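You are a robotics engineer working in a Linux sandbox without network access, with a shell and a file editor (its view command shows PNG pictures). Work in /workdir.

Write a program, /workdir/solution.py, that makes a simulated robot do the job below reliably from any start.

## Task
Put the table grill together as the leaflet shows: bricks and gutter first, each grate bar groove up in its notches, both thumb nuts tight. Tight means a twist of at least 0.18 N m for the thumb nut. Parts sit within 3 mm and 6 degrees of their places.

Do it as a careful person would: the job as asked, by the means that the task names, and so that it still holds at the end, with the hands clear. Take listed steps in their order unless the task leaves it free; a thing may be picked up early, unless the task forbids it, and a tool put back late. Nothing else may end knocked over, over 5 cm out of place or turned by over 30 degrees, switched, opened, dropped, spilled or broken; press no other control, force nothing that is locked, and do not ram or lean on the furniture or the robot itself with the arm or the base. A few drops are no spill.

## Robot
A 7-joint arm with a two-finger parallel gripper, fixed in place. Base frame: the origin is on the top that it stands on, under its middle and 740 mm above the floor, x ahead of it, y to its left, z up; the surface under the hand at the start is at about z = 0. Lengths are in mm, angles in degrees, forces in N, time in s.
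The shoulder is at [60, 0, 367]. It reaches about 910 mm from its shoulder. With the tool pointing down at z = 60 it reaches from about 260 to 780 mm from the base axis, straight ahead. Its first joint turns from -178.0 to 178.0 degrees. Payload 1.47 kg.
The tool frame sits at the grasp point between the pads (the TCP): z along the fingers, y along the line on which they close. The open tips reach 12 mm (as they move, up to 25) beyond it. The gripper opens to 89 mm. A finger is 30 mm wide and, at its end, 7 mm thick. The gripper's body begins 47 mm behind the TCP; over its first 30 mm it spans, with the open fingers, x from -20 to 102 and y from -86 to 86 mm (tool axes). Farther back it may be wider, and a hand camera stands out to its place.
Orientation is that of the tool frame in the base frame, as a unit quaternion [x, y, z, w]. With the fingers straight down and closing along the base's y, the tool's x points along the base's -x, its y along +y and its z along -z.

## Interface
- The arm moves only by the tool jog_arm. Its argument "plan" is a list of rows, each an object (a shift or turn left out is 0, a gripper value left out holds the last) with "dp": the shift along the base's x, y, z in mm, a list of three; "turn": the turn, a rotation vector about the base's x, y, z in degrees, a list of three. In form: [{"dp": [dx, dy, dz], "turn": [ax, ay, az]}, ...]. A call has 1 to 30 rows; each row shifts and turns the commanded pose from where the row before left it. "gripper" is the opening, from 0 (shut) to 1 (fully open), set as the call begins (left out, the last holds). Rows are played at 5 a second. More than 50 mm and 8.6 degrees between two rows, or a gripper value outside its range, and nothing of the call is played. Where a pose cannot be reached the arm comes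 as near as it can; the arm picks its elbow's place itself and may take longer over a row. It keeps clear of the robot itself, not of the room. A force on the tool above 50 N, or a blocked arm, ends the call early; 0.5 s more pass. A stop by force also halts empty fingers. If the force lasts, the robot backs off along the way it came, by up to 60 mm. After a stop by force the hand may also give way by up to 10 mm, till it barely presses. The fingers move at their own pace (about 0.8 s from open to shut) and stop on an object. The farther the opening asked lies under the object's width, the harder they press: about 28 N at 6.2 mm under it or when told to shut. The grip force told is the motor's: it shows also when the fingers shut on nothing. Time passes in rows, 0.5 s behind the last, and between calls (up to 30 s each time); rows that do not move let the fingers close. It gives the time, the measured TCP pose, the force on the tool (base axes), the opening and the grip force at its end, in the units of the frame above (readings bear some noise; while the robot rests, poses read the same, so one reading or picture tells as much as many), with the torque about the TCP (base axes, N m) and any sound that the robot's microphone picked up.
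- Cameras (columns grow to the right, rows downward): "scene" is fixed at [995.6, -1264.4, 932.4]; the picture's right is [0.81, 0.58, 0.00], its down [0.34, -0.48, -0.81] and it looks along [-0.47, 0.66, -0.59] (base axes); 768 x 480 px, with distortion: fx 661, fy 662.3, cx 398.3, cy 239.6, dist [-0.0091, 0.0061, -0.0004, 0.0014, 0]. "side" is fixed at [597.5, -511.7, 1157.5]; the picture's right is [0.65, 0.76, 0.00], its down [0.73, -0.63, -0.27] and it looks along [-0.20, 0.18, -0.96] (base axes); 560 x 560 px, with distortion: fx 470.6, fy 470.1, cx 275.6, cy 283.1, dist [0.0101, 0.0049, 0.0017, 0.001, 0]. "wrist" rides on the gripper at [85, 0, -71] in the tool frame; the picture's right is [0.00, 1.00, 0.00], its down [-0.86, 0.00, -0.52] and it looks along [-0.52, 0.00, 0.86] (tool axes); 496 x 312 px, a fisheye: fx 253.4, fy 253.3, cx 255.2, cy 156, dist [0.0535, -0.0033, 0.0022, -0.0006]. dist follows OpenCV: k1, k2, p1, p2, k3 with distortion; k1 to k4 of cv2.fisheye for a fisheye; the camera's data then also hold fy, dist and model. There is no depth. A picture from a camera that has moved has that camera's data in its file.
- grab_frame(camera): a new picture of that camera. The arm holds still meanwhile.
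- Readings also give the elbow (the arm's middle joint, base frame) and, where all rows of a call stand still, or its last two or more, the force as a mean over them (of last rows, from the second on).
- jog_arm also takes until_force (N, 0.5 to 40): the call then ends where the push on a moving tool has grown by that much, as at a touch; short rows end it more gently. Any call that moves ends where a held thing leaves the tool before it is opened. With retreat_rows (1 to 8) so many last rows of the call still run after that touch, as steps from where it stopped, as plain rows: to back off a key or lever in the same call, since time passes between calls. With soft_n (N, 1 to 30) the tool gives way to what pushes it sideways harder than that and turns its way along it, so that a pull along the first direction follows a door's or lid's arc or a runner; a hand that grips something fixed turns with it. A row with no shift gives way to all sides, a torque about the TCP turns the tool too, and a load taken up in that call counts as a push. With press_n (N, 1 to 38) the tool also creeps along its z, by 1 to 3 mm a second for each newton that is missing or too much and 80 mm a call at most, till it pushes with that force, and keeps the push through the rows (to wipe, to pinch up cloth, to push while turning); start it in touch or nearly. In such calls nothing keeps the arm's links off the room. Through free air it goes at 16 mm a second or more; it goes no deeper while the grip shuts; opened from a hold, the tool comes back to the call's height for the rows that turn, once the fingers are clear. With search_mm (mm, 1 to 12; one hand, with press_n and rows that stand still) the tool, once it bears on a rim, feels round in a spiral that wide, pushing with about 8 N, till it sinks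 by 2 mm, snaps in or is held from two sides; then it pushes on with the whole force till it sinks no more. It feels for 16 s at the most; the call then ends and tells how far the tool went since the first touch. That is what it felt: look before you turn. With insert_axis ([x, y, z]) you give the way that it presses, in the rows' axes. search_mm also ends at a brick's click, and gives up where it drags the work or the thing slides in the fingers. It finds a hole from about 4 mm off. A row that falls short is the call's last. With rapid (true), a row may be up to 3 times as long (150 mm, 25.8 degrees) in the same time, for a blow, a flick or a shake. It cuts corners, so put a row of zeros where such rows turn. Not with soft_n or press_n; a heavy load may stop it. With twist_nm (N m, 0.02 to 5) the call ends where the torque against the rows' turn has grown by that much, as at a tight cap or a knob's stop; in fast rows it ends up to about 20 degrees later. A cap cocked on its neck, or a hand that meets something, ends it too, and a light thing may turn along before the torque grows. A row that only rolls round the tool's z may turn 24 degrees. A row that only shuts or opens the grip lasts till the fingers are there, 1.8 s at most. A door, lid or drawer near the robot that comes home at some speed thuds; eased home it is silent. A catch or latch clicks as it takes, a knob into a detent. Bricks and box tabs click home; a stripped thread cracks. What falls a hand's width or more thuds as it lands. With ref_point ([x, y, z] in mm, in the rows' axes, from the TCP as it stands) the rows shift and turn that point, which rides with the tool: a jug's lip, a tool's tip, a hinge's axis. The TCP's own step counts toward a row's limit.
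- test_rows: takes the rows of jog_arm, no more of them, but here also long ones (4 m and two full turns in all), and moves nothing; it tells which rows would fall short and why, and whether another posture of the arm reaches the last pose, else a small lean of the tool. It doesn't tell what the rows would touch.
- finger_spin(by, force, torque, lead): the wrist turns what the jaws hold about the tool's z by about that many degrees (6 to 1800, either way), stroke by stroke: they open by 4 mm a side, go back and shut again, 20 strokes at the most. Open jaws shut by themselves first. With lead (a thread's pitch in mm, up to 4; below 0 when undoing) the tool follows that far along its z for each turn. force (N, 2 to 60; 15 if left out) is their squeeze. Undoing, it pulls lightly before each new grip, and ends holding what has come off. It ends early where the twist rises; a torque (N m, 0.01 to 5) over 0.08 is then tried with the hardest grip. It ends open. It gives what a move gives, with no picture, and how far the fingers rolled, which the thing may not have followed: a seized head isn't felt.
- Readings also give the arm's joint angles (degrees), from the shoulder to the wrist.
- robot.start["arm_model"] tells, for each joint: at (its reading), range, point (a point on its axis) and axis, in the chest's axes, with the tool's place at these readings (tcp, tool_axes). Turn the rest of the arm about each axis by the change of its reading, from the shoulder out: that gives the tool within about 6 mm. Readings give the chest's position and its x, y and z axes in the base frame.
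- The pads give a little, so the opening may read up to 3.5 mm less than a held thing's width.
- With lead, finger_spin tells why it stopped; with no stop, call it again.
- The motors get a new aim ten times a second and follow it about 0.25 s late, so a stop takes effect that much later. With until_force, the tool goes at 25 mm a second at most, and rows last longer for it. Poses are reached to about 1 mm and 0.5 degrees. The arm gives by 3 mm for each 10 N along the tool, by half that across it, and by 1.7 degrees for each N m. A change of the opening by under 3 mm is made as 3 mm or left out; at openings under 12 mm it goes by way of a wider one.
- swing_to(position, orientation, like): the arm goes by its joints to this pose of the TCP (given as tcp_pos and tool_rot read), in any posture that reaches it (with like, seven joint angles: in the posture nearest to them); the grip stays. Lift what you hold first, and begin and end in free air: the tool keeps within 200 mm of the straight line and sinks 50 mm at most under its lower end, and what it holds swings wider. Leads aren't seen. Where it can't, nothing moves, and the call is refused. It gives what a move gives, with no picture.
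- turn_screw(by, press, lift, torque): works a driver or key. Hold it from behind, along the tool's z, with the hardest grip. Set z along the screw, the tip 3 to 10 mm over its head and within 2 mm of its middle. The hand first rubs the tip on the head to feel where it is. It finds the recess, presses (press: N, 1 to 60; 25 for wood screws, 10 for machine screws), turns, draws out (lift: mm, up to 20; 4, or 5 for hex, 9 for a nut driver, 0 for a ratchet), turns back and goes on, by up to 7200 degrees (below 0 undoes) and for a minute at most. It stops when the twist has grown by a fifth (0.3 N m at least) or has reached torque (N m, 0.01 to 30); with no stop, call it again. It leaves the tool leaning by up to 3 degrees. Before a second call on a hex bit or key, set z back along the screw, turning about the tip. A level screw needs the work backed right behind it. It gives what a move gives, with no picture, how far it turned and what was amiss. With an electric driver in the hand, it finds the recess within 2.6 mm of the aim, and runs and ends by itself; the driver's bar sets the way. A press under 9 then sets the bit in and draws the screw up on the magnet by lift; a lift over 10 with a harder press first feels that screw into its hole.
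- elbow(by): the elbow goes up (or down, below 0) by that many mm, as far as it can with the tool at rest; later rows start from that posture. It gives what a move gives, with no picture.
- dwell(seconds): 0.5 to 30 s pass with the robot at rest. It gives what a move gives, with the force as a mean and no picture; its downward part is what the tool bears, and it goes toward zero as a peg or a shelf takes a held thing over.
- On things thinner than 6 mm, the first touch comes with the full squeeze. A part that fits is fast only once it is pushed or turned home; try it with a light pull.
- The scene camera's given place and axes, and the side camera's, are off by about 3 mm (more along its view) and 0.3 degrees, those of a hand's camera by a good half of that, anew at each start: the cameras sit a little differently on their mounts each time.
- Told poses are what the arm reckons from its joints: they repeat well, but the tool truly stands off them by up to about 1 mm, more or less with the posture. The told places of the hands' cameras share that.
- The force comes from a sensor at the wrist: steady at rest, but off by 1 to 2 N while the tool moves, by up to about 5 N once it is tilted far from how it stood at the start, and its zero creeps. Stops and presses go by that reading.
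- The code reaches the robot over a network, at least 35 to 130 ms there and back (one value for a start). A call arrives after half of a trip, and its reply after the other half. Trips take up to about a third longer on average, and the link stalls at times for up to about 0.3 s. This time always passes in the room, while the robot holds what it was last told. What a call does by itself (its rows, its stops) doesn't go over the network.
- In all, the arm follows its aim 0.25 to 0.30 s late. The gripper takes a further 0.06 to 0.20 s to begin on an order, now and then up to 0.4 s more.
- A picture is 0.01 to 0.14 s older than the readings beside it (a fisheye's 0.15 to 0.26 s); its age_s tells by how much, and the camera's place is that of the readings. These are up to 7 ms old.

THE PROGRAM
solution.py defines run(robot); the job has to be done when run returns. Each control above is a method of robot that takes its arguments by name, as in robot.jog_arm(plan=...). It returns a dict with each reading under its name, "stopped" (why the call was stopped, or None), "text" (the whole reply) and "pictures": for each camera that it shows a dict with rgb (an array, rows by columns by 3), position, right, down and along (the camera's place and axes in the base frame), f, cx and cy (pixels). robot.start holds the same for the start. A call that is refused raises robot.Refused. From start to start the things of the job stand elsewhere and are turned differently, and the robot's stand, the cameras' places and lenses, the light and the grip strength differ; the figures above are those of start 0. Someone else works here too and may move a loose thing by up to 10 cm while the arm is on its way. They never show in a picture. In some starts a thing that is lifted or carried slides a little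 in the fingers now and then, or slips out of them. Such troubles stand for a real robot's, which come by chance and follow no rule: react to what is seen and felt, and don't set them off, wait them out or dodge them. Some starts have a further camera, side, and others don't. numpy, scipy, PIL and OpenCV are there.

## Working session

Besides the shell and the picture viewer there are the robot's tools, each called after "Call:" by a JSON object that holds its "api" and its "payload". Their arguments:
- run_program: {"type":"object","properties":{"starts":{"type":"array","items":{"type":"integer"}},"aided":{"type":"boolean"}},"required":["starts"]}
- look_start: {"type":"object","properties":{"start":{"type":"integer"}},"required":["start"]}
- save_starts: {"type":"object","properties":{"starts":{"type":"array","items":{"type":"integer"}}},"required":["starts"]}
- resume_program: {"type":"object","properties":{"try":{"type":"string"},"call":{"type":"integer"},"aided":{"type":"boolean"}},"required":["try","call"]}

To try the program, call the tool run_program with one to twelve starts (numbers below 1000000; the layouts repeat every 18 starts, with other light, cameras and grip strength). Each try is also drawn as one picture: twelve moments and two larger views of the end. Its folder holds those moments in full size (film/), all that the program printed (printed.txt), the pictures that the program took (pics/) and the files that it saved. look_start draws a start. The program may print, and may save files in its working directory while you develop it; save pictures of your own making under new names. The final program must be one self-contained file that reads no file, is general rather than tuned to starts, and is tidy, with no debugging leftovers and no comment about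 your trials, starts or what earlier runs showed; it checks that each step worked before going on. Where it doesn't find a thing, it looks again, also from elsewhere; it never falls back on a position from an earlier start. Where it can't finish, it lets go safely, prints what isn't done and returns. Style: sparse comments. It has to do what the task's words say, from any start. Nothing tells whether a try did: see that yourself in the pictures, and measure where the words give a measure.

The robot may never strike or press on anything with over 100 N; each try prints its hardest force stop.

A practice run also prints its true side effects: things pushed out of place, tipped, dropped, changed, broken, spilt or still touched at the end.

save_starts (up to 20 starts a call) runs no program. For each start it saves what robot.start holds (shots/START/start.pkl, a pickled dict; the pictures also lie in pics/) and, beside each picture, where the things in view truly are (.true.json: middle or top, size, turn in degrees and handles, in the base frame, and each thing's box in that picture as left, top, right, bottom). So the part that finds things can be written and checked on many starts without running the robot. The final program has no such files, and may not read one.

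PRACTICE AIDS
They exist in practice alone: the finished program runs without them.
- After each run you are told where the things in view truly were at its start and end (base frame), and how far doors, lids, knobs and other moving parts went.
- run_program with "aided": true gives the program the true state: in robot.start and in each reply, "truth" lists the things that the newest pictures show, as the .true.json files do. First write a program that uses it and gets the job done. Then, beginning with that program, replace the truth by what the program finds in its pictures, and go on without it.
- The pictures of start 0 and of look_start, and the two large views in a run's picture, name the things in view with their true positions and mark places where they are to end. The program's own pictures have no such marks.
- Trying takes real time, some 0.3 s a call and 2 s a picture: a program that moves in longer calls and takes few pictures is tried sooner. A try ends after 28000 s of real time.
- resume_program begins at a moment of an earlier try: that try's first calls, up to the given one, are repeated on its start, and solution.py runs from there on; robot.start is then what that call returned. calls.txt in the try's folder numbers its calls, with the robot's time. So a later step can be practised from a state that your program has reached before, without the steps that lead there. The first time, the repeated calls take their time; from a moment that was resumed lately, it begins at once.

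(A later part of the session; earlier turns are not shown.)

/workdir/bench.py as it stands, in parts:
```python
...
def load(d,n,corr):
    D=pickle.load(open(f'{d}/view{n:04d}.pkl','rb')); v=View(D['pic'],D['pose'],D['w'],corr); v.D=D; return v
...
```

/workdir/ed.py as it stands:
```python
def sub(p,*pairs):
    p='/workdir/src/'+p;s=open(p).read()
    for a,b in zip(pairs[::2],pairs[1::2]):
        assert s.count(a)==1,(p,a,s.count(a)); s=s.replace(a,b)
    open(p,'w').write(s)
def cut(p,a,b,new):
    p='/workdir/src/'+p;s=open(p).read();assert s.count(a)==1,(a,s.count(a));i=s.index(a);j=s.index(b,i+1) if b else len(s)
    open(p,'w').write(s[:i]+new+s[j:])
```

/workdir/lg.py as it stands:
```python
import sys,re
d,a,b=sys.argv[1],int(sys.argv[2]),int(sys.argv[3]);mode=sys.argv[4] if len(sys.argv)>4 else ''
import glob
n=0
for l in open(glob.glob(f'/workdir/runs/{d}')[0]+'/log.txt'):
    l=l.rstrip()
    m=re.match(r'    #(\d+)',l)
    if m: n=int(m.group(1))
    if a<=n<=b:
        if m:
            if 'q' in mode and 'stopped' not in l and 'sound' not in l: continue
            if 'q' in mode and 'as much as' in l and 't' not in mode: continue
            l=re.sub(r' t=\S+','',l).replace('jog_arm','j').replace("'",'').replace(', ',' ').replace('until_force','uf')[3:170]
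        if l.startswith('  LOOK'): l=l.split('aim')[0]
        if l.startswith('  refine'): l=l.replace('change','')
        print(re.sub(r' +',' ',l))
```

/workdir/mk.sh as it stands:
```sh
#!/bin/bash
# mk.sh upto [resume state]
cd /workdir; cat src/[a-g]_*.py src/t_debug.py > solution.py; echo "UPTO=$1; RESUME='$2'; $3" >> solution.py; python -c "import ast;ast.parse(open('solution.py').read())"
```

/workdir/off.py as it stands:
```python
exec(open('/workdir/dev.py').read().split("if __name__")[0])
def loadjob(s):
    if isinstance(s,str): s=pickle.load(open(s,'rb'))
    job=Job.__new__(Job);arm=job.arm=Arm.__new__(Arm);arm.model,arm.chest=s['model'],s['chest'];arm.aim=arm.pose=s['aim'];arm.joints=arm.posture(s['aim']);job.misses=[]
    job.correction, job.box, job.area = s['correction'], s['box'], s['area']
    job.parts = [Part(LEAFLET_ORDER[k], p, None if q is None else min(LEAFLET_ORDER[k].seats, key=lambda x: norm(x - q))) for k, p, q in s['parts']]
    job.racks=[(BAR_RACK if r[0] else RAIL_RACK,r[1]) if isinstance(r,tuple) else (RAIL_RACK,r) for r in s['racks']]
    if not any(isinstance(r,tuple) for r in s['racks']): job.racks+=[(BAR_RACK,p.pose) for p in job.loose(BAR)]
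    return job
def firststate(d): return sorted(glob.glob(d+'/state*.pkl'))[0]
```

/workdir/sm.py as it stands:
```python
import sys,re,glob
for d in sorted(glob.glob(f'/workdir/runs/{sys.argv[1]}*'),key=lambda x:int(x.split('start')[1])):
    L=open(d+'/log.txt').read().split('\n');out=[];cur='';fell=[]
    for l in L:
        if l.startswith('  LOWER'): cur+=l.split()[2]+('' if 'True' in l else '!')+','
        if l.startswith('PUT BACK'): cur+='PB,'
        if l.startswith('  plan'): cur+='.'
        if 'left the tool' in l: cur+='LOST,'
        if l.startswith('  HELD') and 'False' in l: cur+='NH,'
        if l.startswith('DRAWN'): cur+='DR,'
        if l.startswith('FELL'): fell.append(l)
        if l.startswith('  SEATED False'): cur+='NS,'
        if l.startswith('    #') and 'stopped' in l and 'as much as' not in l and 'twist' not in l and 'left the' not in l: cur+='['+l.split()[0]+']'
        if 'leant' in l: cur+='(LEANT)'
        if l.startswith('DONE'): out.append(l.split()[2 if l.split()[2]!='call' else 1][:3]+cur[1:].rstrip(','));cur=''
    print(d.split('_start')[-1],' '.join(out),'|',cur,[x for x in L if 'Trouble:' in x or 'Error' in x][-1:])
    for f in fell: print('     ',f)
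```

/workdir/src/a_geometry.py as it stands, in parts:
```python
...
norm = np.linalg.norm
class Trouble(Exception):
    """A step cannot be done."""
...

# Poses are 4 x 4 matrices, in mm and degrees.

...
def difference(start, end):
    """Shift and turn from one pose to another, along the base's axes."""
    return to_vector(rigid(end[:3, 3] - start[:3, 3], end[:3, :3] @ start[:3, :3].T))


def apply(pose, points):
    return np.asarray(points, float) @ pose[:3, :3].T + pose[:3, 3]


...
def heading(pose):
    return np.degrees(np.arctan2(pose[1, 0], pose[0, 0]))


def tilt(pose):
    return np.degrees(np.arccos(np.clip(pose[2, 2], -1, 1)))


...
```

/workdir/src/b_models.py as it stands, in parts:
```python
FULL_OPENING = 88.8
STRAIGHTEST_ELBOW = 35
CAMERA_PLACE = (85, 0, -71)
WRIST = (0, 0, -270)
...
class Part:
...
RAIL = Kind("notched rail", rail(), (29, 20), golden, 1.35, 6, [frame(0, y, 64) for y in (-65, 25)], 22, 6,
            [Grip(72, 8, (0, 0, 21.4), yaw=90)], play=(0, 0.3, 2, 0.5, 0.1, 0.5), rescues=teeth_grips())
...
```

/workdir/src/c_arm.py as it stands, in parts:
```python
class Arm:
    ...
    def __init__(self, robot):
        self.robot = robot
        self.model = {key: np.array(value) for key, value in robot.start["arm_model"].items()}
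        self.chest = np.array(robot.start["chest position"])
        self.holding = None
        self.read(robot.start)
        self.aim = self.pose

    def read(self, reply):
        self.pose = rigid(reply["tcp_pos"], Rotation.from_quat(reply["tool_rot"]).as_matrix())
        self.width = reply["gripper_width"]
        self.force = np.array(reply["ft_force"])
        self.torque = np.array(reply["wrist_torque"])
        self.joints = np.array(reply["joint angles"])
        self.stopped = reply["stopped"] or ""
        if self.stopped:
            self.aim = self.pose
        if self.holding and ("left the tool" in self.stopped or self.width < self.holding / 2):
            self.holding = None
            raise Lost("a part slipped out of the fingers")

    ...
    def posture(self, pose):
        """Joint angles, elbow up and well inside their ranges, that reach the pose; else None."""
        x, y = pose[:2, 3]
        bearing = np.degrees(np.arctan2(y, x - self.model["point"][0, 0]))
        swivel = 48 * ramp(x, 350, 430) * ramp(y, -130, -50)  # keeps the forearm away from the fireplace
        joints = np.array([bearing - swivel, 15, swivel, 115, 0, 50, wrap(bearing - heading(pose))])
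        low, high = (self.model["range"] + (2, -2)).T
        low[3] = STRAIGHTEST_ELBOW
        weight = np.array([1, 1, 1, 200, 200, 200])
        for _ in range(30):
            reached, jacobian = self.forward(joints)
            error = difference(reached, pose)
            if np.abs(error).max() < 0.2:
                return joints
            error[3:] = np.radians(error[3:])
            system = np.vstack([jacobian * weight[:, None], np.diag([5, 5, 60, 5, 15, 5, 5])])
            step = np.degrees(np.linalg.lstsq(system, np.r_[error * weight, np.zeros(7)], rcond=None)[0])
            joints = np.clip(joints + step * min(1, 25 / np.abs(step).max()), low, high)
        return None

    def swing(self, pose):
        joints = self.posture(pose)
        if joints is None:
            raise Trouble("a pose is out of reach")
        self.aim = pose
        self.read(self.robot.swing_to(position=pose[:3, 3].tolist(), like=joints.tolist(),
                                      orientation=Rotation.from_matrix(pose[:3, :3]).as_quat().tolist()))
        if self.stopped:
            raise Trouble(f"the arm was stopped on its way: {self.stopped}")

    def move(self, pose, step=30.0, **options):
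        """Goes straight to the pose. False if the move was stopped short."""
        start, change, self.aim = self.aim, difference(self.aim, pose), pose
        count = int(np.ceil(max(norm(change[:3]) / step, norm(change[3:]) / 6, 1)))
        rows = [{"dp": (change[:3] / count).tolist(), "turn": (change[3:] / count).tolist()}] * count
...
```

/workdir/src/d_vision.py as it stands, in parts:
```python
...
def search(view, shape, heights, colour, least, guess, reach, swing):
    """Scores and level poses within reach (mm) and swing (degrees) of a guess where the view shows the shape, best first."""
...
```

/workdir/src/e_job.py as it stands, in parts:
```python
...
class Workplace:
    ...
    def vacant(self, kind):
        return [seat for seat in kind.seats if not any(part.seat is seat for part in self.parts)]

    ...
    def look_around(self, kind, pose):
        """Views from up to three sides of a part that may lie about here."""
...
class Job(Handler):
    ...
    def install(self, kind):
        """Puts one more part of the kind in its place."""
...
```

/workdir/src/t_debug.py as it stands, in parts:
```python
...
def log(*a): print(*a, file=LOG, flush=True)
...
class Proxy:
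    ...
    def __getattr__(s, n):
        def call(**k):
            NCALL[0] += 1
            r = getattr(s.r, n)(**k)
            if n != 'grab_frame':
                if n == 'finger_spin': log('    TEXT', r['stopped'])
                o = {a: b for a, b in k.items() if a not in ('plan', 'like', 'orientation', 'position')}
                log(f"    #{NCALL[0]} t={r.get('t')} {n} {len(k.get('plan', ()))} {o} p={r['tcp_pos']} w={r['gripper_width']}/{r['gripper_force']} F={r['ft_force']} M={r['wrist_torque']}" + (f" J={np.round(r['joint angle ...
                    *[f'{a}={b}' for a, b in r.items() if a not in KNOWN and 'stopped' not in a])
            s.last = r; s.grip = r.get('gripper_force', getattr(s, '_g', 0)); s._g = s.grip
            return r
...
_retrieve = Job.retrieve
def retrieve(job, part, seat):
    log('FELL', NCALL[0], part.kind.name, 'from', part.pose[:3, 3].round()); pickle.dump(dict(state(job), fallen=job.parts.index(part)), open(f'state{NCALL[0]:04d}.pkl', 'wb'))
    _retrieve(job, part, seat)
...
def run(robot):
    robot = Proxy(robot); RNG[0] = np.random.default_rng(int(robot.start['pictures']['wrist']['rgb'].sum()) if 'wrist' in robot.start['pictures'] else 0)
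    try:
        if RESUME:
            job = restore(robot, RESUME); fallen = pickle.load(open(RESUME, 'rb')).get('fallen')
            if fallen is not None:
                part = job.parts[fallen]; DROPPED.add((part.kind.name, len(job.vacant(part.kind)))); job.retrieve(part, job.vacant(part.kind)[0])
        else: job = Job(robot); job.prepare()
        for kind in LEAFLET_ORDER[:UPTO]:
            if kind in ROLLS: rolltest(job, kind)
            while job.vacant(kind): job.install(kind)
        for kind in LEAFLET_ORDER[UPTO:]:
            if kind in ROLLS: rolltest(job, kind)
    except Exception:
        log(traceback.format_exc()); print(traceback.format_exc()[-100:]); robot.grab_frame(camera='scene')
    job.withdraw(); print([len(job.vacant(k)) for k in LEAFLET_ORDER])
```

Call:
{"api": "run_program", "payload": {"starts": [42,43], "aided": false}}

```text
start 42: the program ran to its end; ended at 822 s after 452 calls; force stops 0; side effects: none; picture: runs/032_start42/film.png
truly, at the start (base frame, mm): grill firebox middle [262.0, -315.0, 58.0], turned 88.0 degrees; firebrick middle [463.0, -481.0, 11.0], turned -175.0 degrees; firebrick middle [472.0, -376.0, 11.0], turned 164.0 degrees; firebrick middle [438.0, -289.0, 11.0], turned 179.0 degrees; fat gutter middle [266.0, 88.0, 11.0], turned -174.0 degrees; notched rail middle [294.0, -68.0, 20.0], turned 180.0 degrees; notched rail middle [295.0, -23.0, 20.0], turned 180.0 degrees; wind shield middle [295.0, 23.0, 50.0], turned 180.0 degrees; grate bar middle [453.0, -628.0, 18.0], turned -179.0 degrees; grate bar middle [417.0, -628.0, 18.0], turned -179.0 degrees; grate bar middle [381.0, -629.0, 18.0], turned -179.0 degrees; grate bar middle [345.0, -629.0, 18.0], turned -179.0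 degrees; grate bar middle [309.0, -630.0, 18.0], turned -179.0 degrees; grate bar middle [273.0, -630.0, 18.0], turned -179.0 degrees; grate bar middle [238.0, -631.0, 18.0], turned -179.0 degrees; grate bar middle [202.0, -631.0, 18.0], turned -179.0 degrees
truly, at the end (base frame, mm): grill firebox middle [262.0, -315.0, 58.0], turned 88.0 degrees; firebrick middle [241.0, -315.0, 40.0], turned -92.0 degrees; firebrick middle [239.0, -393.0, 40.0], turned 88.0 degrees; firebrick middle [245.0, -237.0, 40.0], turned 88.0 degrees; fat gutter middle [358.0, -318.0, 57.0], turned 88.0 degrees; notched rail middle [306.0, -317.0, 79.0], turned 88.0 degrees; notched rail middle [217.0, -314.0, 79.0], turned 88.0 degrees; wind shield middle [295.0, 23.0, 50.0], turned 179.0 degrees; grate bar middle [259.0, -421.0, 90.0], turned 88.0 degrees; grate bar middle [259.0, -391.0, 90.0], turned 88.0 degrees; grate bar middle [260.0, -361.0, 90.0], turned 88.0 degrees; grate bar middle [261.0, -331.0, 90.0], turned 88.0 degrees; grate bar middle [262.0, -301.0, 90.0], turned 88.0 degrees; grate bar middle [274.0, -630.0, 18.0], turned -179.0 degrees; grate bar middle [238.0, -631.0, 18.0], turned -179.0 degrees; grate bar middle [202.0, -631.0, 18.0], turned -179.0 degrees
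Stopped: a grate bar has fallen where it cannot be taken up.
Not in place: 3 x grate bar, 1 x wind shield, 2 x handle, 2 x thumb nut

start 43: the program ran to its end; ended at 1739 s after 915 calls; force stops 0; side effects: none; picture: runs/032_start43/film.png
truly, at the start (base frame, mm): grill firebox middle [289.0, -312.0, 58.0], turned 91.0 degrees; firebrick middle [473.0, -453.0, 11.0], turned -178.0 degrees; firebrick middle [475.0, -374.0, 11.0], turned -179.0 degrees; firebrick middle [490.0, -293.0, 11.0], turned 169.0 degrees; fat gutter middle [346.0, 82.0, 11.0], turned -180.0 degrees; notched rail middle [302.0, -90.0, 20.0], turned -176.0 degrees; notched rail middle [299.0, -45.0, 20.0], turned -176.0 degrees; wind shield middle [296.0, 0.0, 50.0], turned -176.0 degrees; grate bar middle [484.0, -639.0, 18.0], turned 180.0 degrees; grate bar middle [448.0, -639.0, 18.0], turned 180.0 degrees; grate bar middle [412.0, -639.0, 18.0], turned 180.0 degrees; grate bar middle [376.0, -639.0, 18.0], turned 180.0 degrees; grate bar middle [340.0, -638.0, 18.0], turned 180.0 degrees; grate bar middle [304.0, -638.0, 18.0], turned 180.0 degrees; grate bar middle [268.0, -638.0, 18.0], turned 180.0 degrees; grate bar middle [232.0, -637.0, 18.0], turned 180.0 degrees
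truly, at the end (base frame, mm): grill firebox middle [289.0, -312.0, 58.0], turned 91.0 degrees; firebrick middle [269.0, -313.0, 40.0], turned -89.0 degrees; firebrick middle [270.0, -391.0, 40.0], turned 91.0 degrees; firebrick middle [268.0, -234.0, 40.0], turned -89.0 degrees; fat gutter middle [385.0, -311.0, 57.0], turned -89.0 degrees; notched rail middle [334.0, -311.0, 79.0], turned 91.0 degrees; notched rail middle [244.0, -313.0, 79.0], turned 91.0 degrees; wind shield middle [181.0, -314.0, 109.0], turned 91.0 degrees; grate bar middle [290.0, -417.0, 90.0], turned 91.0 degrees; grate bar middle [290.0, -387.0, 90.0], turned 90.0 degrees; grate bar middle [289.0, -357.0, 90.0], turned 90.0 degrees; grate bar middle [289.0, -327.0, 90.0], turned 90.0 degrees; grate bar middle [289.0, -298.0, 90.0], turned 91.0 degrees; grate bar middle [289.0, -268.0, 90.0], turned -89.0 degrees; grate bar middle [288.0, -238.0, 90.0], turned -89.0 degrees; grate bar middle [288.0, -208.0, 90.0], turned -89.0 degrees
The grill is put together.
```

```bash
cd /workdir && ls runs/032_start42 runs/032_start42/pics | head -20; tail -45 runs/032_start42/calls.txt | cut -c1-200
```

```text
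runs/032_start42:
calls.txt
film
film.png
pics
printed.txt
solution.py

runs/032_start42/pics:
000_scene.json
000_scene.png
000_side.json
000_side.png
000_wrist.json
000_wrist.png
004_wrist.json
004_wrist.png
008_wrist.json
008_wrist.png
012_wrist.json
408 741.9 s swing_to
409 743.0 s jog_arm
410 743.1 s grab_frame
411 744.4 s jog_arm
412 746.0 s jog_arm
413 749.7 s jog_arm
414 750.6 s jog_arm
415 754.0 s jog_arm
416 755.5 s jog_arm
417 756.8 s jog_arm
418 757.8 s jog_arm
419 758.8 s swing_to
420 759.8 s jog_arm
421 760.0 s grab_frame
422 761.4 s jog_arm
423 764.4 s swing_to
424 765.5 s jog_arm
425 765.6 s grab_frame
426 771.3 s jog_arm
427 772.4 s jog_arm
428 772.5 s grab_frame
429 775.2 s jog_arm
430 776.9 s jog_arm
431 778.4 s jog_arm
432 779.8 s jog_arm
433 781.6 s swing_to
434 782.7 s jog_arm
435 782.8 s grab_frame
436 784.2 s swing_to
437 785.3 s jog_arm
438 785.5 s grab_frame
439 786.6 s swing_to
440 787.7 s jog_arm
441 787.8 s grab_frame
442 798.4 s jog_arm
443 800.6 s swing_to
444 801.9 s jog_arm
445 802.1 s grab_frame
446 804.2 s swing_to
447 805.3 s jog_arm
448 805.4 s grab_frame
449 808.0 s swing_to
450 809.0 s jog_arm
451 809.2 s grab_frame
452 821.8 s jog_arm
```

View /workdir/runs/032_start42/film.png

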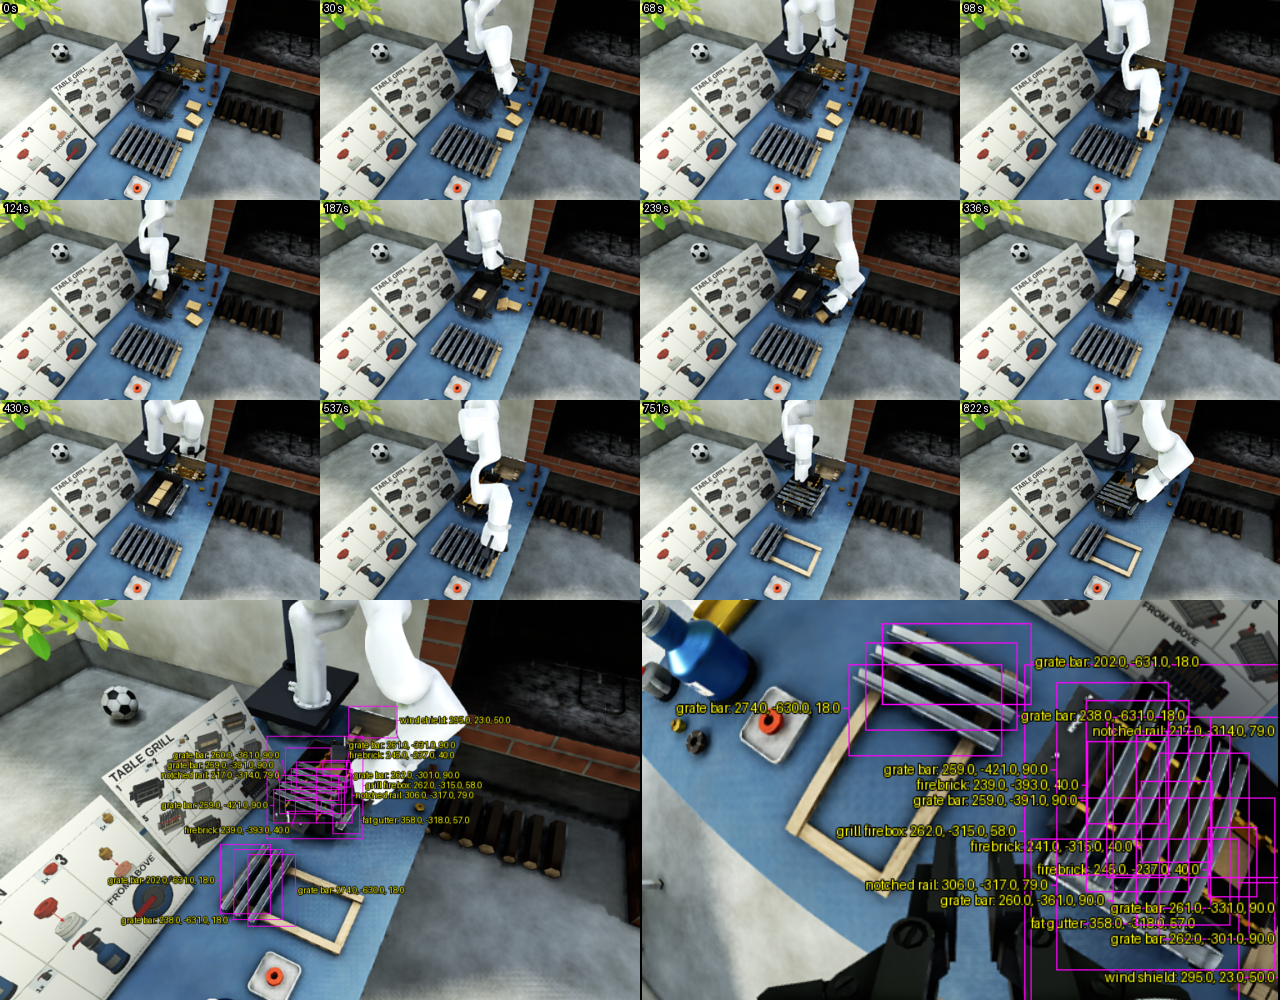

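```bash
cd /workdir && cp solution.py final_032.py && ./mk.sh 7 '' ''
```

```text
(no output)
```

Call:
{"api": "run_program", "payload": {"starts": [42,43], "aided": true}}

```text
start 42: the program ran to its end; ended at 806 s after 394 calls; force stops 0; side effects: none; picture: runs/033_start42/film.png
truly, at the start (base frame, mm): grill firebox middle [262.0, -315.0, 58.0], turned 88.0 degrees; firebrick middle [463.0, -481.0, 11.0], turned -175.0 degrees; firebrick middle [472.0, -376.0, 11.0], turned 164.0 degrees; firebrick middle [438.0, -289.0, 11.0], turned 179.0 degrees; fat gutter middle [266.0, 88.0, 11.0], turned -174.0 degrees; notched rail middle [294.0, -68.0, 20.0], turned 180.0 degrees; notched rail middle [295.0, -23.0, 20.0], turned 180.0 degrees; wind shield middle [295.0, 23.0, 50.0], turned 180.0 degrees; grate bar middle [453.0, -628.0, 18.0], turned -179.0 degrees; grate bar middle [417.0, -628.0, 18.0], turned -179.0 degrees; grate bar middle [381.0, -629.0, 18.0], turned -179.0 degrees; grate bar middle [345.0, -629.0, 18.0], turned -179.0 degrees; grate bar middle [309.0, -630.0, 18.0], turned -179.0 degrees; grate bar middle [273.0, -630.0, 18.0], turned -179.0 degrees; grate bar middle [238.0, -631.0, 18.0], turned -179.0 degrees; grate bar middle [202.0, -631.0, 18.0], turned -179.0 degrees
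truly, at the end (base frame, mm): grill firebox middle [262.0, -315.0, 58.0], turned 88.0 degrees; firebrick middle [241.0, -315.0, 40.0], turned -92.0 degrees; firebrick middle [239.0, -393.0, 40.0], turned -92.0 degrees; firebrick middle [200.0, -225.0, 45.0], turned 89.0 degrees; fat gutter middle [266.0, 88.0, 11.0], turned -174.0 degrees; notched rail middle [294.0, -68.0, 20.0], turned 180.0 degrees; notched rail middle [295.0, -23.0, 20.0], turned 180.0 degrees; wind shield middle [295.0, 23.0, 50.0], turned 180.0 degrees; grate bar middle [453.0, -628.0, 18.0], turned -179.0 degrees; grate bar middle [417.0, -628.0, 18.0], turned -179.0 degrees; grate bar middle [381.0, -629.0, 18.0], turned -179.0 degrees; grate bar middle [345.0, -629.0, 18.0], turned -179.0 degrees; grate bar middle [309.0, -630.0, 18.0], turned -179.0 degrees; grate bar middle [273.0, -630.0, 18.0], turned -179.0 degrees; grate bar middle [238.0, -631.0, 18.0], turned -179.0 degrees; grate bar middle [202.0, -631.0, 18.0], turned -179.0 degrees
line 53, in _answer
Refused: it found no way there; nothing moved

[1, 1, 2, 8, 1, 2, 2]

start 43: the program ran to its end; ended at 94 s after 55 calls; force stops 0; side effects: none; picture: runs/033_start43/film.png
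truly, at the start (base frame, mm): grill firebox middle [289.0, -312.0, 58.0], turned 91.0 degrees; firebrick middle [473.0, -453.0, 11.0], turned -178.0 degrees; firebrick middle [475.0, -374.0, 11.0], turned -179.0 degrees; firebrick middle [490.0, -293.0, 11.0], turned 169.0 degrees; fat gutter middle [346.0, 82.0, 11.0], turned -180.0 degrees; notched rail middle [302.0, -90.0, 20.0], turned -176.0 degrees; notched rail middle [299.0, -45.0, 20.0], turned -176.0 degrees; wind shield middle [296.0, 0.0, 50.0], turned -176.0 degrees; grate bar middle [484.0, -639.0, 18.0], turned 180.0 degrees; grate bar middle [448.0, -639.0, 18.0], turned 180.0 degrees; grate bar middle [412.0, -639.0, 18.0], turned 180.0 degrees; grate bar middle [376.0, -639.0, 18.0], turned 180.0 degrees; grate bar middle [340.0, -638.0, 18.0], turned 180.0 degrees; grate bar middle [304.0, -638.0, 18.0], turned 180.0 degrees; grate bar middle [268.0, -638.0, 18.0], turned 180.0 degrees; grate bar middle [232.0, -637.0, 18.0], turned 180.0 degrees
truly, at the end (base frame, mm): grill firebox middle [289.0, -312.0, 58.0], turned 91.0 degrees; firebrick middle [312.0, -301.0, 62.0], turned -54.0 degrees; firebrick middle [475.0, -374.0, 11.0], turned -179.0 degrees; firebrick middle [490.0, -293.0, 11.0], turned 169.0 degrees; fat gutter middle [346.0, 82.0, 11.0], turned -180.0 degrees; notched rail middle [302.0, -90.0, 20.0], turned -176.0 degrees; notched rail middle [299.0, -45.0, 20.0], turned -176.0 degrees; wind shield middle [296.0, 0.0, 50.0], turned -176.0 degrees; grate bar middle [484.0, -639.0, 18.0], turned 180.0 degrees; grate bar middle [448.0, -639.0, 18.0], turned 180.0 degrees; grate bar middle [412.0, -639.0, 18.0], turned 180.0 degrees; grate bar middle [376.0, -639.0,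 18.0], turned 180.0 degrees; grate bar middle [340.0, -638.0, 18.0], turned 180.0 degrees; grate bar middle [304.0, -638.0, 18.0], turned 180.0 degrees; grate bar middle [268.0, -638.0, 18.0], turned 180.0 degrees; grate bar middle [232.0, -637.0, 18.0], turned 180.0 degrees
line 53, in _answer
Refused: it found no way there; nothing moved

[3, 1, 2, 8, 1, 2, 2]
```

```bash
cd /workdir && python sm.py 033; for s in 42 43; do grep -E 'FELL|SIGHT|TRANSFER|SETTLED|discover|settle|SEATED False' runs/033_start$s/log.txt | cut -c1-170; done
```

```text
42 fir3 firLOST,...1,PB,...1,PB,.1,PB,.1 | .LOST,.NH,.NH,.NH,.NH,.NH,.NH,.NH, []
      FELL 85 firebrick from [ 337. -404.  159.]
      FELL 230 firebrick from [ 246. -236.  156.]
43  | .LOST, []
      FELL 51 firebrick from [ 286. -331.  160.]
FELL 85 firebrick from [ 337. -404.  159.]
  discover [1.27 0.94 0.94 0.94 0.91 0.9  0.89 0.89 0.88 0.88]
  settle 0.84
SIGHT firebrick True [89, 92, 95] [ 347.8 -352.6   27.1] h -85 tilt 90 y_z -1.00 true ([348.0, -352.0, 27.0], -85.0, 90)
  discover [1.2  1.12 0.96 0.94 0.92 0.91 0.91 0.9  0.89 0.88]
  settle 0.84
SIGHT firebrick True [99, 102, 105] [ 345.9 -351.8   26.5] h -85 tilt 86 y_z 1.00 true ([348.0, -352.0, 27.0], -85.0, 90)
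SETTLED False False
TRANSFER True [ 409.7 -384.7   27. ] h -122 tilt 90 y_z -1.00
  discover [1.39 1.34 0.89 0.87 0.86 0.86 0.82 0.81 0.8  0.77]
  settle 0.82
SIGHT firebrick True [129, 132, 135] [ 413.2 -386.9   27. ] h 58 tilt 89 y_z -1.00 true ([413.0, -387.0, 27.0], -122.0, 90)
SETTLED False False
TRANSFER True [ 409.7 -384.7   27. ] h 118 tilt 90 y_z -1.00
  discover [1.39 0.91 0.88 0.86 0.86 0.84 0.83 0.82 0.78 0.78]
  settle 0.87
SIGHT firebrick True [159, 162, 165] [ 410.3 -385.2   26.4] h -62 tilt 88 y_z 1.00 true ([410.0, -385.0, 27.0], -62.0, 90)
SETTLED False False
TRANSFER True [ 478.3 -431.9   10.9] h -62 tilt 0 y_z -0.00
  discover [1.38 1.2  0.91 0.87 0.87 0.86 0.83 0.82 0.81 0.81]
  settle 0.85
SIGHT firebrick True [189, 192, 195] [ 477.7 -433.3   10.2] h -62 tilt 0 y_z -0.00 true ([478.0, -433.0, 11.0], -63.0, 0)
SETTLED True False
FELL 230 firebrick from [ 246. -236.  156.]
  discover [1.2  1.03 1.   0.99 0.98 0.98 0.96 0.95 0.94 0.93]
  settle 0.88
SIGHT firebrick True [234, 237, 240] [ 199.1 -240.4   44.1] h 89 tilt 10 y_z -0.18 true ([199.0, -240.0, 45.0], 90.0, 171)
  discover [1.29 1.18 1.1  1.01 1.   0.99 0.99 0.98 0.96 0.95]
  settle 0.86
SIGHT firebrick True [244, 247, 250] [ 199.6 -240.7   45.1] h -91 tilt 10 y_z 0.18 true ([199.0, -240.0, 45.0], 90.0, 171)
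SETTLED False False
TRANSFER False [ 444.7 -385.8   11. ] h 28 tilt 0 y_z 0.00
  discover [1.28 1.22 1.21 1.15 1.11 1.06 1.05 1.05 1.04 1.03]
  settle 0.79
SIGHT firebrick True [265, 268, 271] [ 201.3 -225.1   45. ] h -91 tilt 11 y_z 0.19 true ([201.0, -225.0, 45.0], 89.0, 170)
SETTLED False False
TRANSFER False [ 412.5 -294.8   11. ] h -62 tilt 0 y_z -0.00
  discover [1.24 1.2  1.19 1.18 1.13 1.01 0.98 0.96 0.95 0.95]
  settle 0.76
SIGHT firebrick True [285, 288, 291] [ 201.  -224.3   43.7] h 88 tilt 11 y_z -0.19 true ([201.0, -225.0, 45.0], 89.0, 170)
SETTLED False False
TRANSFER False [ 444.7 -385.8   11. ] h -152 tilt 0 y_z -0.00
  discover [1.2  1.19 1.17 1.14 1.09 1.05 1.03 1.02 1.01 1.01]
  settle 0.54
SIGHT firebrick True [305, 308, 311] [ 190.6 -227.5   21.7] h 88 tilt 8 y_z -0.14 true ([200.0, -225.0, 45.0], 89.0, 170)
SETTLED False False
TRANSFER False [ 409.7 -384.7   11. ] h 148 tilt 0 y_z 0.00
  discover [1.24 1.22 1.22 1.19 1.16 1.08 1.06 1.05 1.02 0.99]
  settle 0.77
SIGHT firebrick True [321, 324, 327] [ 201.3 -224.7   44.9] h 88 tilt 11 y_z -0.19 true ([200.0, -225.0, 45.0], 89.0, 170)
SETTLED False False
TRANSFER False [ 412.5 -294.8   11. ] h 118 tilt 0 y_z 0.00
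  discover [1.24 1.2  1.19 1.19 1.14 1.11 1.11 1.02 1.01 0.99]
  settle 0.79
SIGHT firebrick True [341, 344, 347] [ 201.1 -224.7   44.6] h -91 tilt 11 y_z 0.19 true ([200.0, -225.0, 45.0], 89.0, 170)
SETTLED False False
TRANSFER False [ 412.5 -294.8   11. ] h -62 tilt 0 y_z -0.00
  discover [1.25 1.21 1.21 1.19 1.   1.   0.99 0.98 0.97 0.97]
  settle 0.83
SIGHT firebrick True [361, 364, 367] [ 200.9 -224.7   44.3] h -91 tilt 11 y_z 0.18 true ([200.0, -225.0, 45.0], 89.0, 170)
SETTLED False False
TRANSFER False [ 411.1 -339.8   11. ] h -32 tilt 0 y_z -0.00
  discover [1.2  1.18 1.18 1.18 1.08 0.98 0.98 0.97 0.97 0.97]
  settle 0.44
SIGHT firebrick True [381, 384, 387] [ 190.5 -234.3   38.1] h 10 tilt 67 y_z -0.06 true ([200.0, -225.0, 45.0], 89.0, 170)
FELL 51 firebrick from [ 286. -331.  160.]
```

```bash
cd /workdir && tail -32 runs/033_start43/log.txt | cut -c1-220; tail -25 runs/033_start42/log.txt | cut -c1-200 | grep -v File; python lg.py 033_start42 250 262
```

```text
    if self.sight(part) and (norm(kind.middle(part.pose)[:2] - kind.middle(guess)[:2]) < 25
       ~~~~~~~~~~^^^^^^
  File "solution.py", line 1606, in sight
    guess = part.pose; r = _sight(job, part)
                           ~~~~~~^^^^^^^^^^^
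  File "solution.py", line 1043, in sight
    views = self.look_around(kind, part.pose)
  File "solution.py", line 1602, in around
    views = _around(job, kind, pose); job.seen = [v.n for v in views]; return views
  File "solution.py", line 976, in look_around
    views.append(self.look(tool))
                 ~~~~~~~~~^^^^^^
  File "solution.py", line 1522, in g
    r = f(*a, **k)
  File "solution.py", line 951, in look
    self.arm.swing(pose)
    ~~~~~~~~~~~~~~^^^^^^
  File "solution.py", line 477, in swing
    self.read(self.robot.swing_to(position=pose[:3, 3].tolist(), like=joints.tolist(),
              ~~~~~~~~~~~~~~~~~~~^^^^^^^^^^^^^^^^^^^^^^^^^^^^^^^^^^^^^^^^^^^^^^^^^^^^^
                                  orientation=Rotation.from_matrix(pose[:3, :3]).as_quat().tolist()))
                                  ^^^^^^^^^^^^^^^^^^^^^^^^^^^^^^^^^^^^^^^^^^^^^^^^^^^^^^^^^^^^^^^^^^
  File "solution.py", line 1510, in call
    r = getattr(s.r, n)(**k)
           ~~~~~~~~~~~~^^
Refused: it found no way there; nothing moved

    #55 t=94.3 jog_arm 1 {} p=[286.6, -331.2, 211.1] w=12.2/0.1 F=[0.1, -0.2, -0.5] M=[0.03, 0.03, 0.0] 
    views = _around(job, kind, pose); job.seen = [v.n for v in views]; return views
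    views.append(self.look(tool))
                 ~~~~~~~~~^^^^^^
    r = f(*a, **k)
    self.arm.swing(pose)
    ~~~~~~~~~~~~~~^^^^^^
    self.read(self.robot.swing_to(position=pose[:3, 3].tolist(), like=joints.tolist(),
              ~~~~~~~~~~~~~~~~~~~^^^^^^^^^^^^^^^^^^^^^^^^^^^^^^^^^^^^^^^^^^^^^^^^^^^^^
                                  orientation=Rotation.from_matrix(pose[:3, :3]).as_quat().tolist()))
                                  ^^^^^^^^^^^^^^^^^^^^^^^^^^^^^^^^^^^^^^^^^^^^^^^^^^^^^^^^^^^^^^^^^^
    r = getattr(s.r, n)(**k)
           ~~~~~~~~~~~~^^
Refused: it found no way there; nothing moved

    #394 t=806.1 jog_arm 2 {} p=[209.9, -360.7, 206.3] w=11.5/0.0 F=[0.2, -0.8, 1.3] M=[-0.03, 0.04, 0.02] 
 #251 j 3 {gripper: 0.990990990990991} p=[388.2 -298.6 204.3] w=87.6/0.1 F=[0.0 -0.3 0.1] M=[0.03 0.0 0.0]
 #252 swing_to 0 {} p=[195.7 -245.8 189.4] w=87.6/0.1 F=[0.1 -0.7 0.4] M=[0.07 0.03 0.02] J=[-70 -12 -2 154 18 54 -85]
 #253 j 20 {uf: 8} p=[190.4 -256.1 91.9] w=87.6/0.1 F=[-0.5 -0.4 0.6] M=[0.03 -0.04 0.0]
 #254 j 2 {} p=[190.2 -255.9 92.0] w=87.6/0.0 F=[-0.4 -0.5 0.4] M=[0.04 -0.04 0.0]
 LOOK 255 
 refine firebrick share 0.62 [-0. 0.14 -0. -0. -0. 0.93] at [ 201.56 -241.15 34.24] -91.58
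 #256 j 1 {uf: 5} p=[190.2 -255.9 91.9] w=87.6/0.0 F=[-0.2 -0.5 0.6] M=[0.05 -0.01 0.01]
 #257 j 10 {uf: 5} p=[194.8 -246.9 64.2] w=87.6/0.1 F=[-0.1 -0.7 0.2] M=[0.09 0.0 0.03]
 #258 j 3 {gripper: 0.0} p=[194.4 -256.7 70.3] w=40.8/25.3 F=[-3.1 -11.1 11.6] M=[0.46 -0.01 0.02]
 #259 j 3 {gripper: 0.990990990990991} p=[193.7 -260.1 72.5] w=88.3/0.1 F=[-0.1 -0.6 0.3] M=[0.06 -0.01 0.02]
 #260 j 1 {} p=[194.4 -246.5 94.1] w=88.3/0.1 F=[-0.4 -1.2 0.2] M=[0.15 -0.03 0.02]
 #261 j 4 {} p=[194.6 -246.8 190.7] w=88.3/0.1 F=[0.4 -1.0 0.2] M=[0.14 0.06 0.05]
 HELD False
TRANSFER False [ 444.7 -385.8 11. ] h 28 tilt 0 y_z 0.00
 #262 j 3 {gripper: 0.13513513513513514} p=[194.6 -246.9 191.1] w=12.5/0.1 F=[0.2 -0.7 0.1] M=[0.1 0.04 0.03]
```

```bash
cd /workdir && cat > t.py <<'E'
exec(open('/workdir/off.py').read())
np.set_printoptions(precision=0,suppress=True)
s=pickle.load(open('runs/033_start43/state0051.pkl','rb'));job=loadjob(s);part=job.parts[s['fallen']]
print(job.arm.aim[:3,3],heading(job.arm.aim),job.arm.joints)
job.arm.grip=lambda o:0
def look(tool):
    print(tool[:3,3],heading(tool),tilt(tool),job.arm.posture(tool),'wrist',apply(tool,WRIST),'cam',apply(tool,CAMERA_PLACE));job.arm.aim=tool;return 1
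job.look=look
job.look_around(part.kind,part.pose)
E
python t.py; grep -E '#(49|50|51|52|53|54) ' runs/033_start43/log.txt | cut -c1-200;  grep -E '#3(8|9). .*swing' runs/033_start42/log.txt | cut -c1-200; grep -h swing_to runs/0{28,30,33}*/log.txt | python -c "
import sys,re,numpy as np
P=[]
for l in sys.stdin:
    m=re.search(r'p=\[(.*?)\].*J=\[(.*?)\]',l)
    if m: P.append([float(x) for x in m.group(1).split(',')]+[float(x) for x in m.group(2).split()])
P=np.array(P);print(len(P),P.min(0),P.max(0));print(P[np.argsort(-P[:,6])[:6]])
"; python -c "
import pickle;s=pickle.load(open('/workdir/runs/033_start43/state0051.pkl','rb'));print(s['model']['range'])"
```

```text
[ 286. -331.  197.] -97.05658445439352 [-56.  -1.   0. 142.   0.  39.  41.]
[ 179. -261.  236.] -97.05658445439352 160.0 [-60. -43.   0. 174. -21.  35.  53.] wrist [ 190. -170.  490.] cam [ 172. -316.  332.]
[ 407. -290.  236.] -97.05658445439352 160.0 [-34.  -1.  -0. 137. -30.  38.  86.] wrist [ 419. -198.  490.] cam [ 400. -345.  332.]
[ 293. -275.  236.] -97.05658445439352 160.0 [-44. -20.  -0. 157. -29.  34.  76.] wrist [ 304. -184.  490.] cam [ 286. -331.  332.]
    #49 t=87.5 jog_arm 3 {} p=[472.4, -453.5, 60.8] w=54.0/28.0 F=[-0.2, -0.4, -2.5] M=[0.08, 0.0, 0.0] 
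    #50 t=89.2 jog_arm 5 {} p=[472.7, -453.8, 192.2] w=54.0/27.6 F=[0.2, -0.6, -2.2] M=[0.09, 0.03, 0.0] 
    #51 t=91.7 swing_to 0 {} p=[286.1, -331.0, 197.4] w=9.5/1.5 F=[-0.2, -0.2, -0.7] M=[0.04, -0.01, 0.0] J=[-55  -1  -1 142   0  39  41] the held thing left the tool; the commanded pose is now the me
    #52 t=93.3 jog_arm 3 {'gripper': 0.13513513513513514} p=[286.5, -331.0, 197.6] w=12.2/0.1 F=[0.4, -0.5, 0.1] M=[0.09, 0.06, -0.01] 
    #382 t=782.0 swing_to 0 {} p=[256.0, -224.9, 203.8] w=11.5/0.1 F=[0.6, 1.0, -0.1] M=[-0.13, 0.11, 0.04] J=[-40 -10  -1 148 -15  58 150] 
    #385 t=790.3 swing_to 0 {} p=[400.7, -242.3, 191.0] w=11.5/0.0 F=[0.5, -0.2, 1.0] M=[-0.07, 0.02, 0.04] J=[ -43   31    1   99   11   88 -166] 
    #389 t=802.6 swing_to 0 {} p=[210.2, -360.3, 190.1] w=11.5/0.1 F=[0.4, -0.9, 1.1] M=[0.0, 0.06, 0.06] J=[ -74   30    0  103   11   90 -168] 
96 [ 172.  -579.1  184.8  -74.   -40.   -12.    64.   -40.    -5.  -168. ] [508.8   4.2 256.4  -5.   50.   46.  173.   48.   92.  171. ]
[[ 215.9 -324.4  197.4  -68.   -16.     4.   173.     0.    -5.     2. ]
 [ 320.6  -84.2  220.4  -19.   -40.     0.   172.     5.    38.   -23. ]
 [ 345.5  -24.5  220.1   -5.   -36.     0.   170.     1.    36.    -6. ]
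 [ 212.8 -225.   193.4  -62.   -30.     1.   170.    18.    36.   -74. ]
 [ 213.7 -225.5  193.9  -62.   -30.     1.   170.    17.    37.   107. ]
 [ 347.6  -83.2  220.2  -18.   -32.     0.   168.     5.    34.   -22. ]]
[[-175.  175.]
 [-116.  118.]
 [-175.  175.]
 [  -3.  181.]
 [-175.  175.]
 [ -95.  178.]
 [-175.  175.]]
```

```bash
cd /workdir && python - <<'E'
from ed import *
sub('a_geometry.py','''# Poses are 4 x 4''','''class Barred(Trouble):
    """The arm has no way to a pose."""


# Poses are 4 x 4''')
sub('b_models.py','STRAIGHTEST_ELBOW = 35','ELBOW_RANGE = (35, 173)')
sub('c_arm.py','''        low[3] = STRAIGHTEST_ELBOW
''','''        low[3], high[3] = ELBOW_RANGE
''','''        self.holding = None
        self.read(robot.start)''','''        self.holding = None
        self.barred = []
        self.read(robot.start)''','''        x, y = pose[:2, 3]
        bearing''','''        if any(norm(difference(pose, other)) < 20 for other in self.barred):
            return None
        x, y = pose[:2, 3]
        bearing''')
cut('c_arm.py','    def swing','        if self.stopped:\n            raise Trouble(f"the arm was','''    def swing(self, pose):
        """Goes to the pose by the joints, through free air."""
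        joints = self.posture(pose)
        if joints is None:
            raise Barred("a pose is out of reach")
        try:
            reply = self.robot.swing_to(position=pose[:3, 3].tolist(), like=joints.tolist(),
                                        orientation=Rotation.from_matrix(pose[:3, :3]).as_quat().tolist())
        except self.robot.Refused as refusal:
            self.barred.append(pose)
            raise Barred("the arm found no way to a pose") from refusal
        self.aim = pose
        self.read(reply)
''')
sub('e_job.py','''                views.append(self.look(tool))
        return views''','''                with contextlib.suppress(Barred):
                    views.append(self.look(tool))
        return views''')
sub('t_debug.py','''            NCALL[0] += 1
            r = getattr(s.r, n)(**k)
''','''            NCALL[0] += 1
            try: r = getattr(s.r, n)(**k)
            except s.Refused as e: log('REFUSED', NCALL[0], n, np.round(k.get('position', 0)), np.round(k.get('like', 0)), e); raise
''','''            while job.vacant(kind): job.install(kind)
        for''','''            while job.vacant(kind):
                try: job.install(kind)
                except Trouble as e:
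                    if not DROPS or kind is RAIL or job.arm.holding or 'stopped' in str(e): raise
                    log(f'DONE {kind.name} GAVEUP {NCALL[0]} Trouble: {e}'); job.look(); robot.grab_frame(camera='scene')
                    if CURRENT[0] in job.parts: job.parts.remove(CURRENT[0]); job.racks.append((kind.shape, CURRENT[0].pose))
                    job.parts.append(Part(kind, np.eye(4), job.vacant(kind)[0]))
        for''','''def retrieve(job, part, seat):
''','''CURRENT = [None]
def retrieve(job, part, seat):
    CURRENT[0] = part
''')
E
sed -i 's/arm.joints=arm.posture/arm.barred=[];arm.joints=arm.posture/' off.py
cat > dr.py <<'E'
"""one line per fall"""
import sys,re,glob
tot=[0,0]
for d in sorted(sum((glob.glob(f'/workdir/runs/{p}*') for p in sys.argv[1].split(',')),[])):
    cur=None;out=[]
    for l in open(d+'/log.txt'):
        if l.startswith('FORCED'): f=l.split()[-1]; cur=(cur or '')+f' <F{f}>'
        elif 'left the tool' in l: cur=(cur or '')+' <slip>'
        if l.startswith('FELL'): cur=(cur or '')+f' {l.split()[1]}:'+l.split(' from')[0].split()[-1]
        if cur is None: continue
        if l.startswith('SIGHT'):
            m=re.search(r'(True|False) \[.*?\] \[(.*?)\] h (\S+) tilt (\S+) y_z (\S+) true (.*)',l)
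            p=[float(x) for x in m.group(2).split()];t=eval(m.group(6))
            bad=t and sum((a-b)**2 for a,b in zip(p,t[0]))>64
            cur+=' s' if m.group(1)=='False' else f' S({p[0]:.0f},{p[1]:.0f},{p[2]:.0f},t{m.group(4)})'+('?' if bad else '') if 'S(' not in cur.split('T')[-1] or bad else ' S'
        if l.startswith('TRANSFER'): cur+=' T' if 'True' in l else ' t'
        if l.startswith('DRAWN') or l.startswith('SHOVE'): cur+=' D'
        if l.startswith('  LOWER False'): cur+=' L!'
        if l.startswith('  SEATED False'): cur+=' NS'
        if l.startswith('REFUSED'): cur+=' REF'
        if 'leant' in l: cur+=' LEANT'
        if l.startswith('DONE'):
            ok='GAVEUP' not in l;tot[ok]+=1
            out.append(('  ok ' if ok else '  XX ')+re.sub(r'( s){3,}',lambda m:f' s*{len(m.group(0))//2}',cur)+('' if ok else ' '+l.split('Trouble:')[1].strip()[-22:]));cur=None
        if 'Trouble:' in l or 'Error' in l: err=l.strip()[-70:]
    if cur: out.append('  XX '+re.sub(r'( s){3,}',lambda m:f' s*{len(m.group(0))//2}',cur)+' END '+err);tot[0]+=1
    print(d.split('/')[-1]);print('\n'.join(o[:260] for o in out if len(sys.argv)<3 or 'XX' in o or '?' in o))
print('failed, ok',tot)
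E
python dr.py 033; ./mk.sh 7 '' 'DROPS={BRICK:0.5,GUTTER:1,RAIL:0.3,BAR:0.35,SHIELD:1,HANDLE:0.7,NUT:0.7}'
```

```text
Traceback (most recent call last):
  File "/workdir/dr.py", line 26, in <module>
    if cur: out.append('  XX '+re.sub(r'( s){3,}',lambda m:f' s*{len(m.group(0))//2}',cur)+' END '+err);tot[0]+=1
                                                                                                   ^^^
NameError: name 'err' is not defined
```

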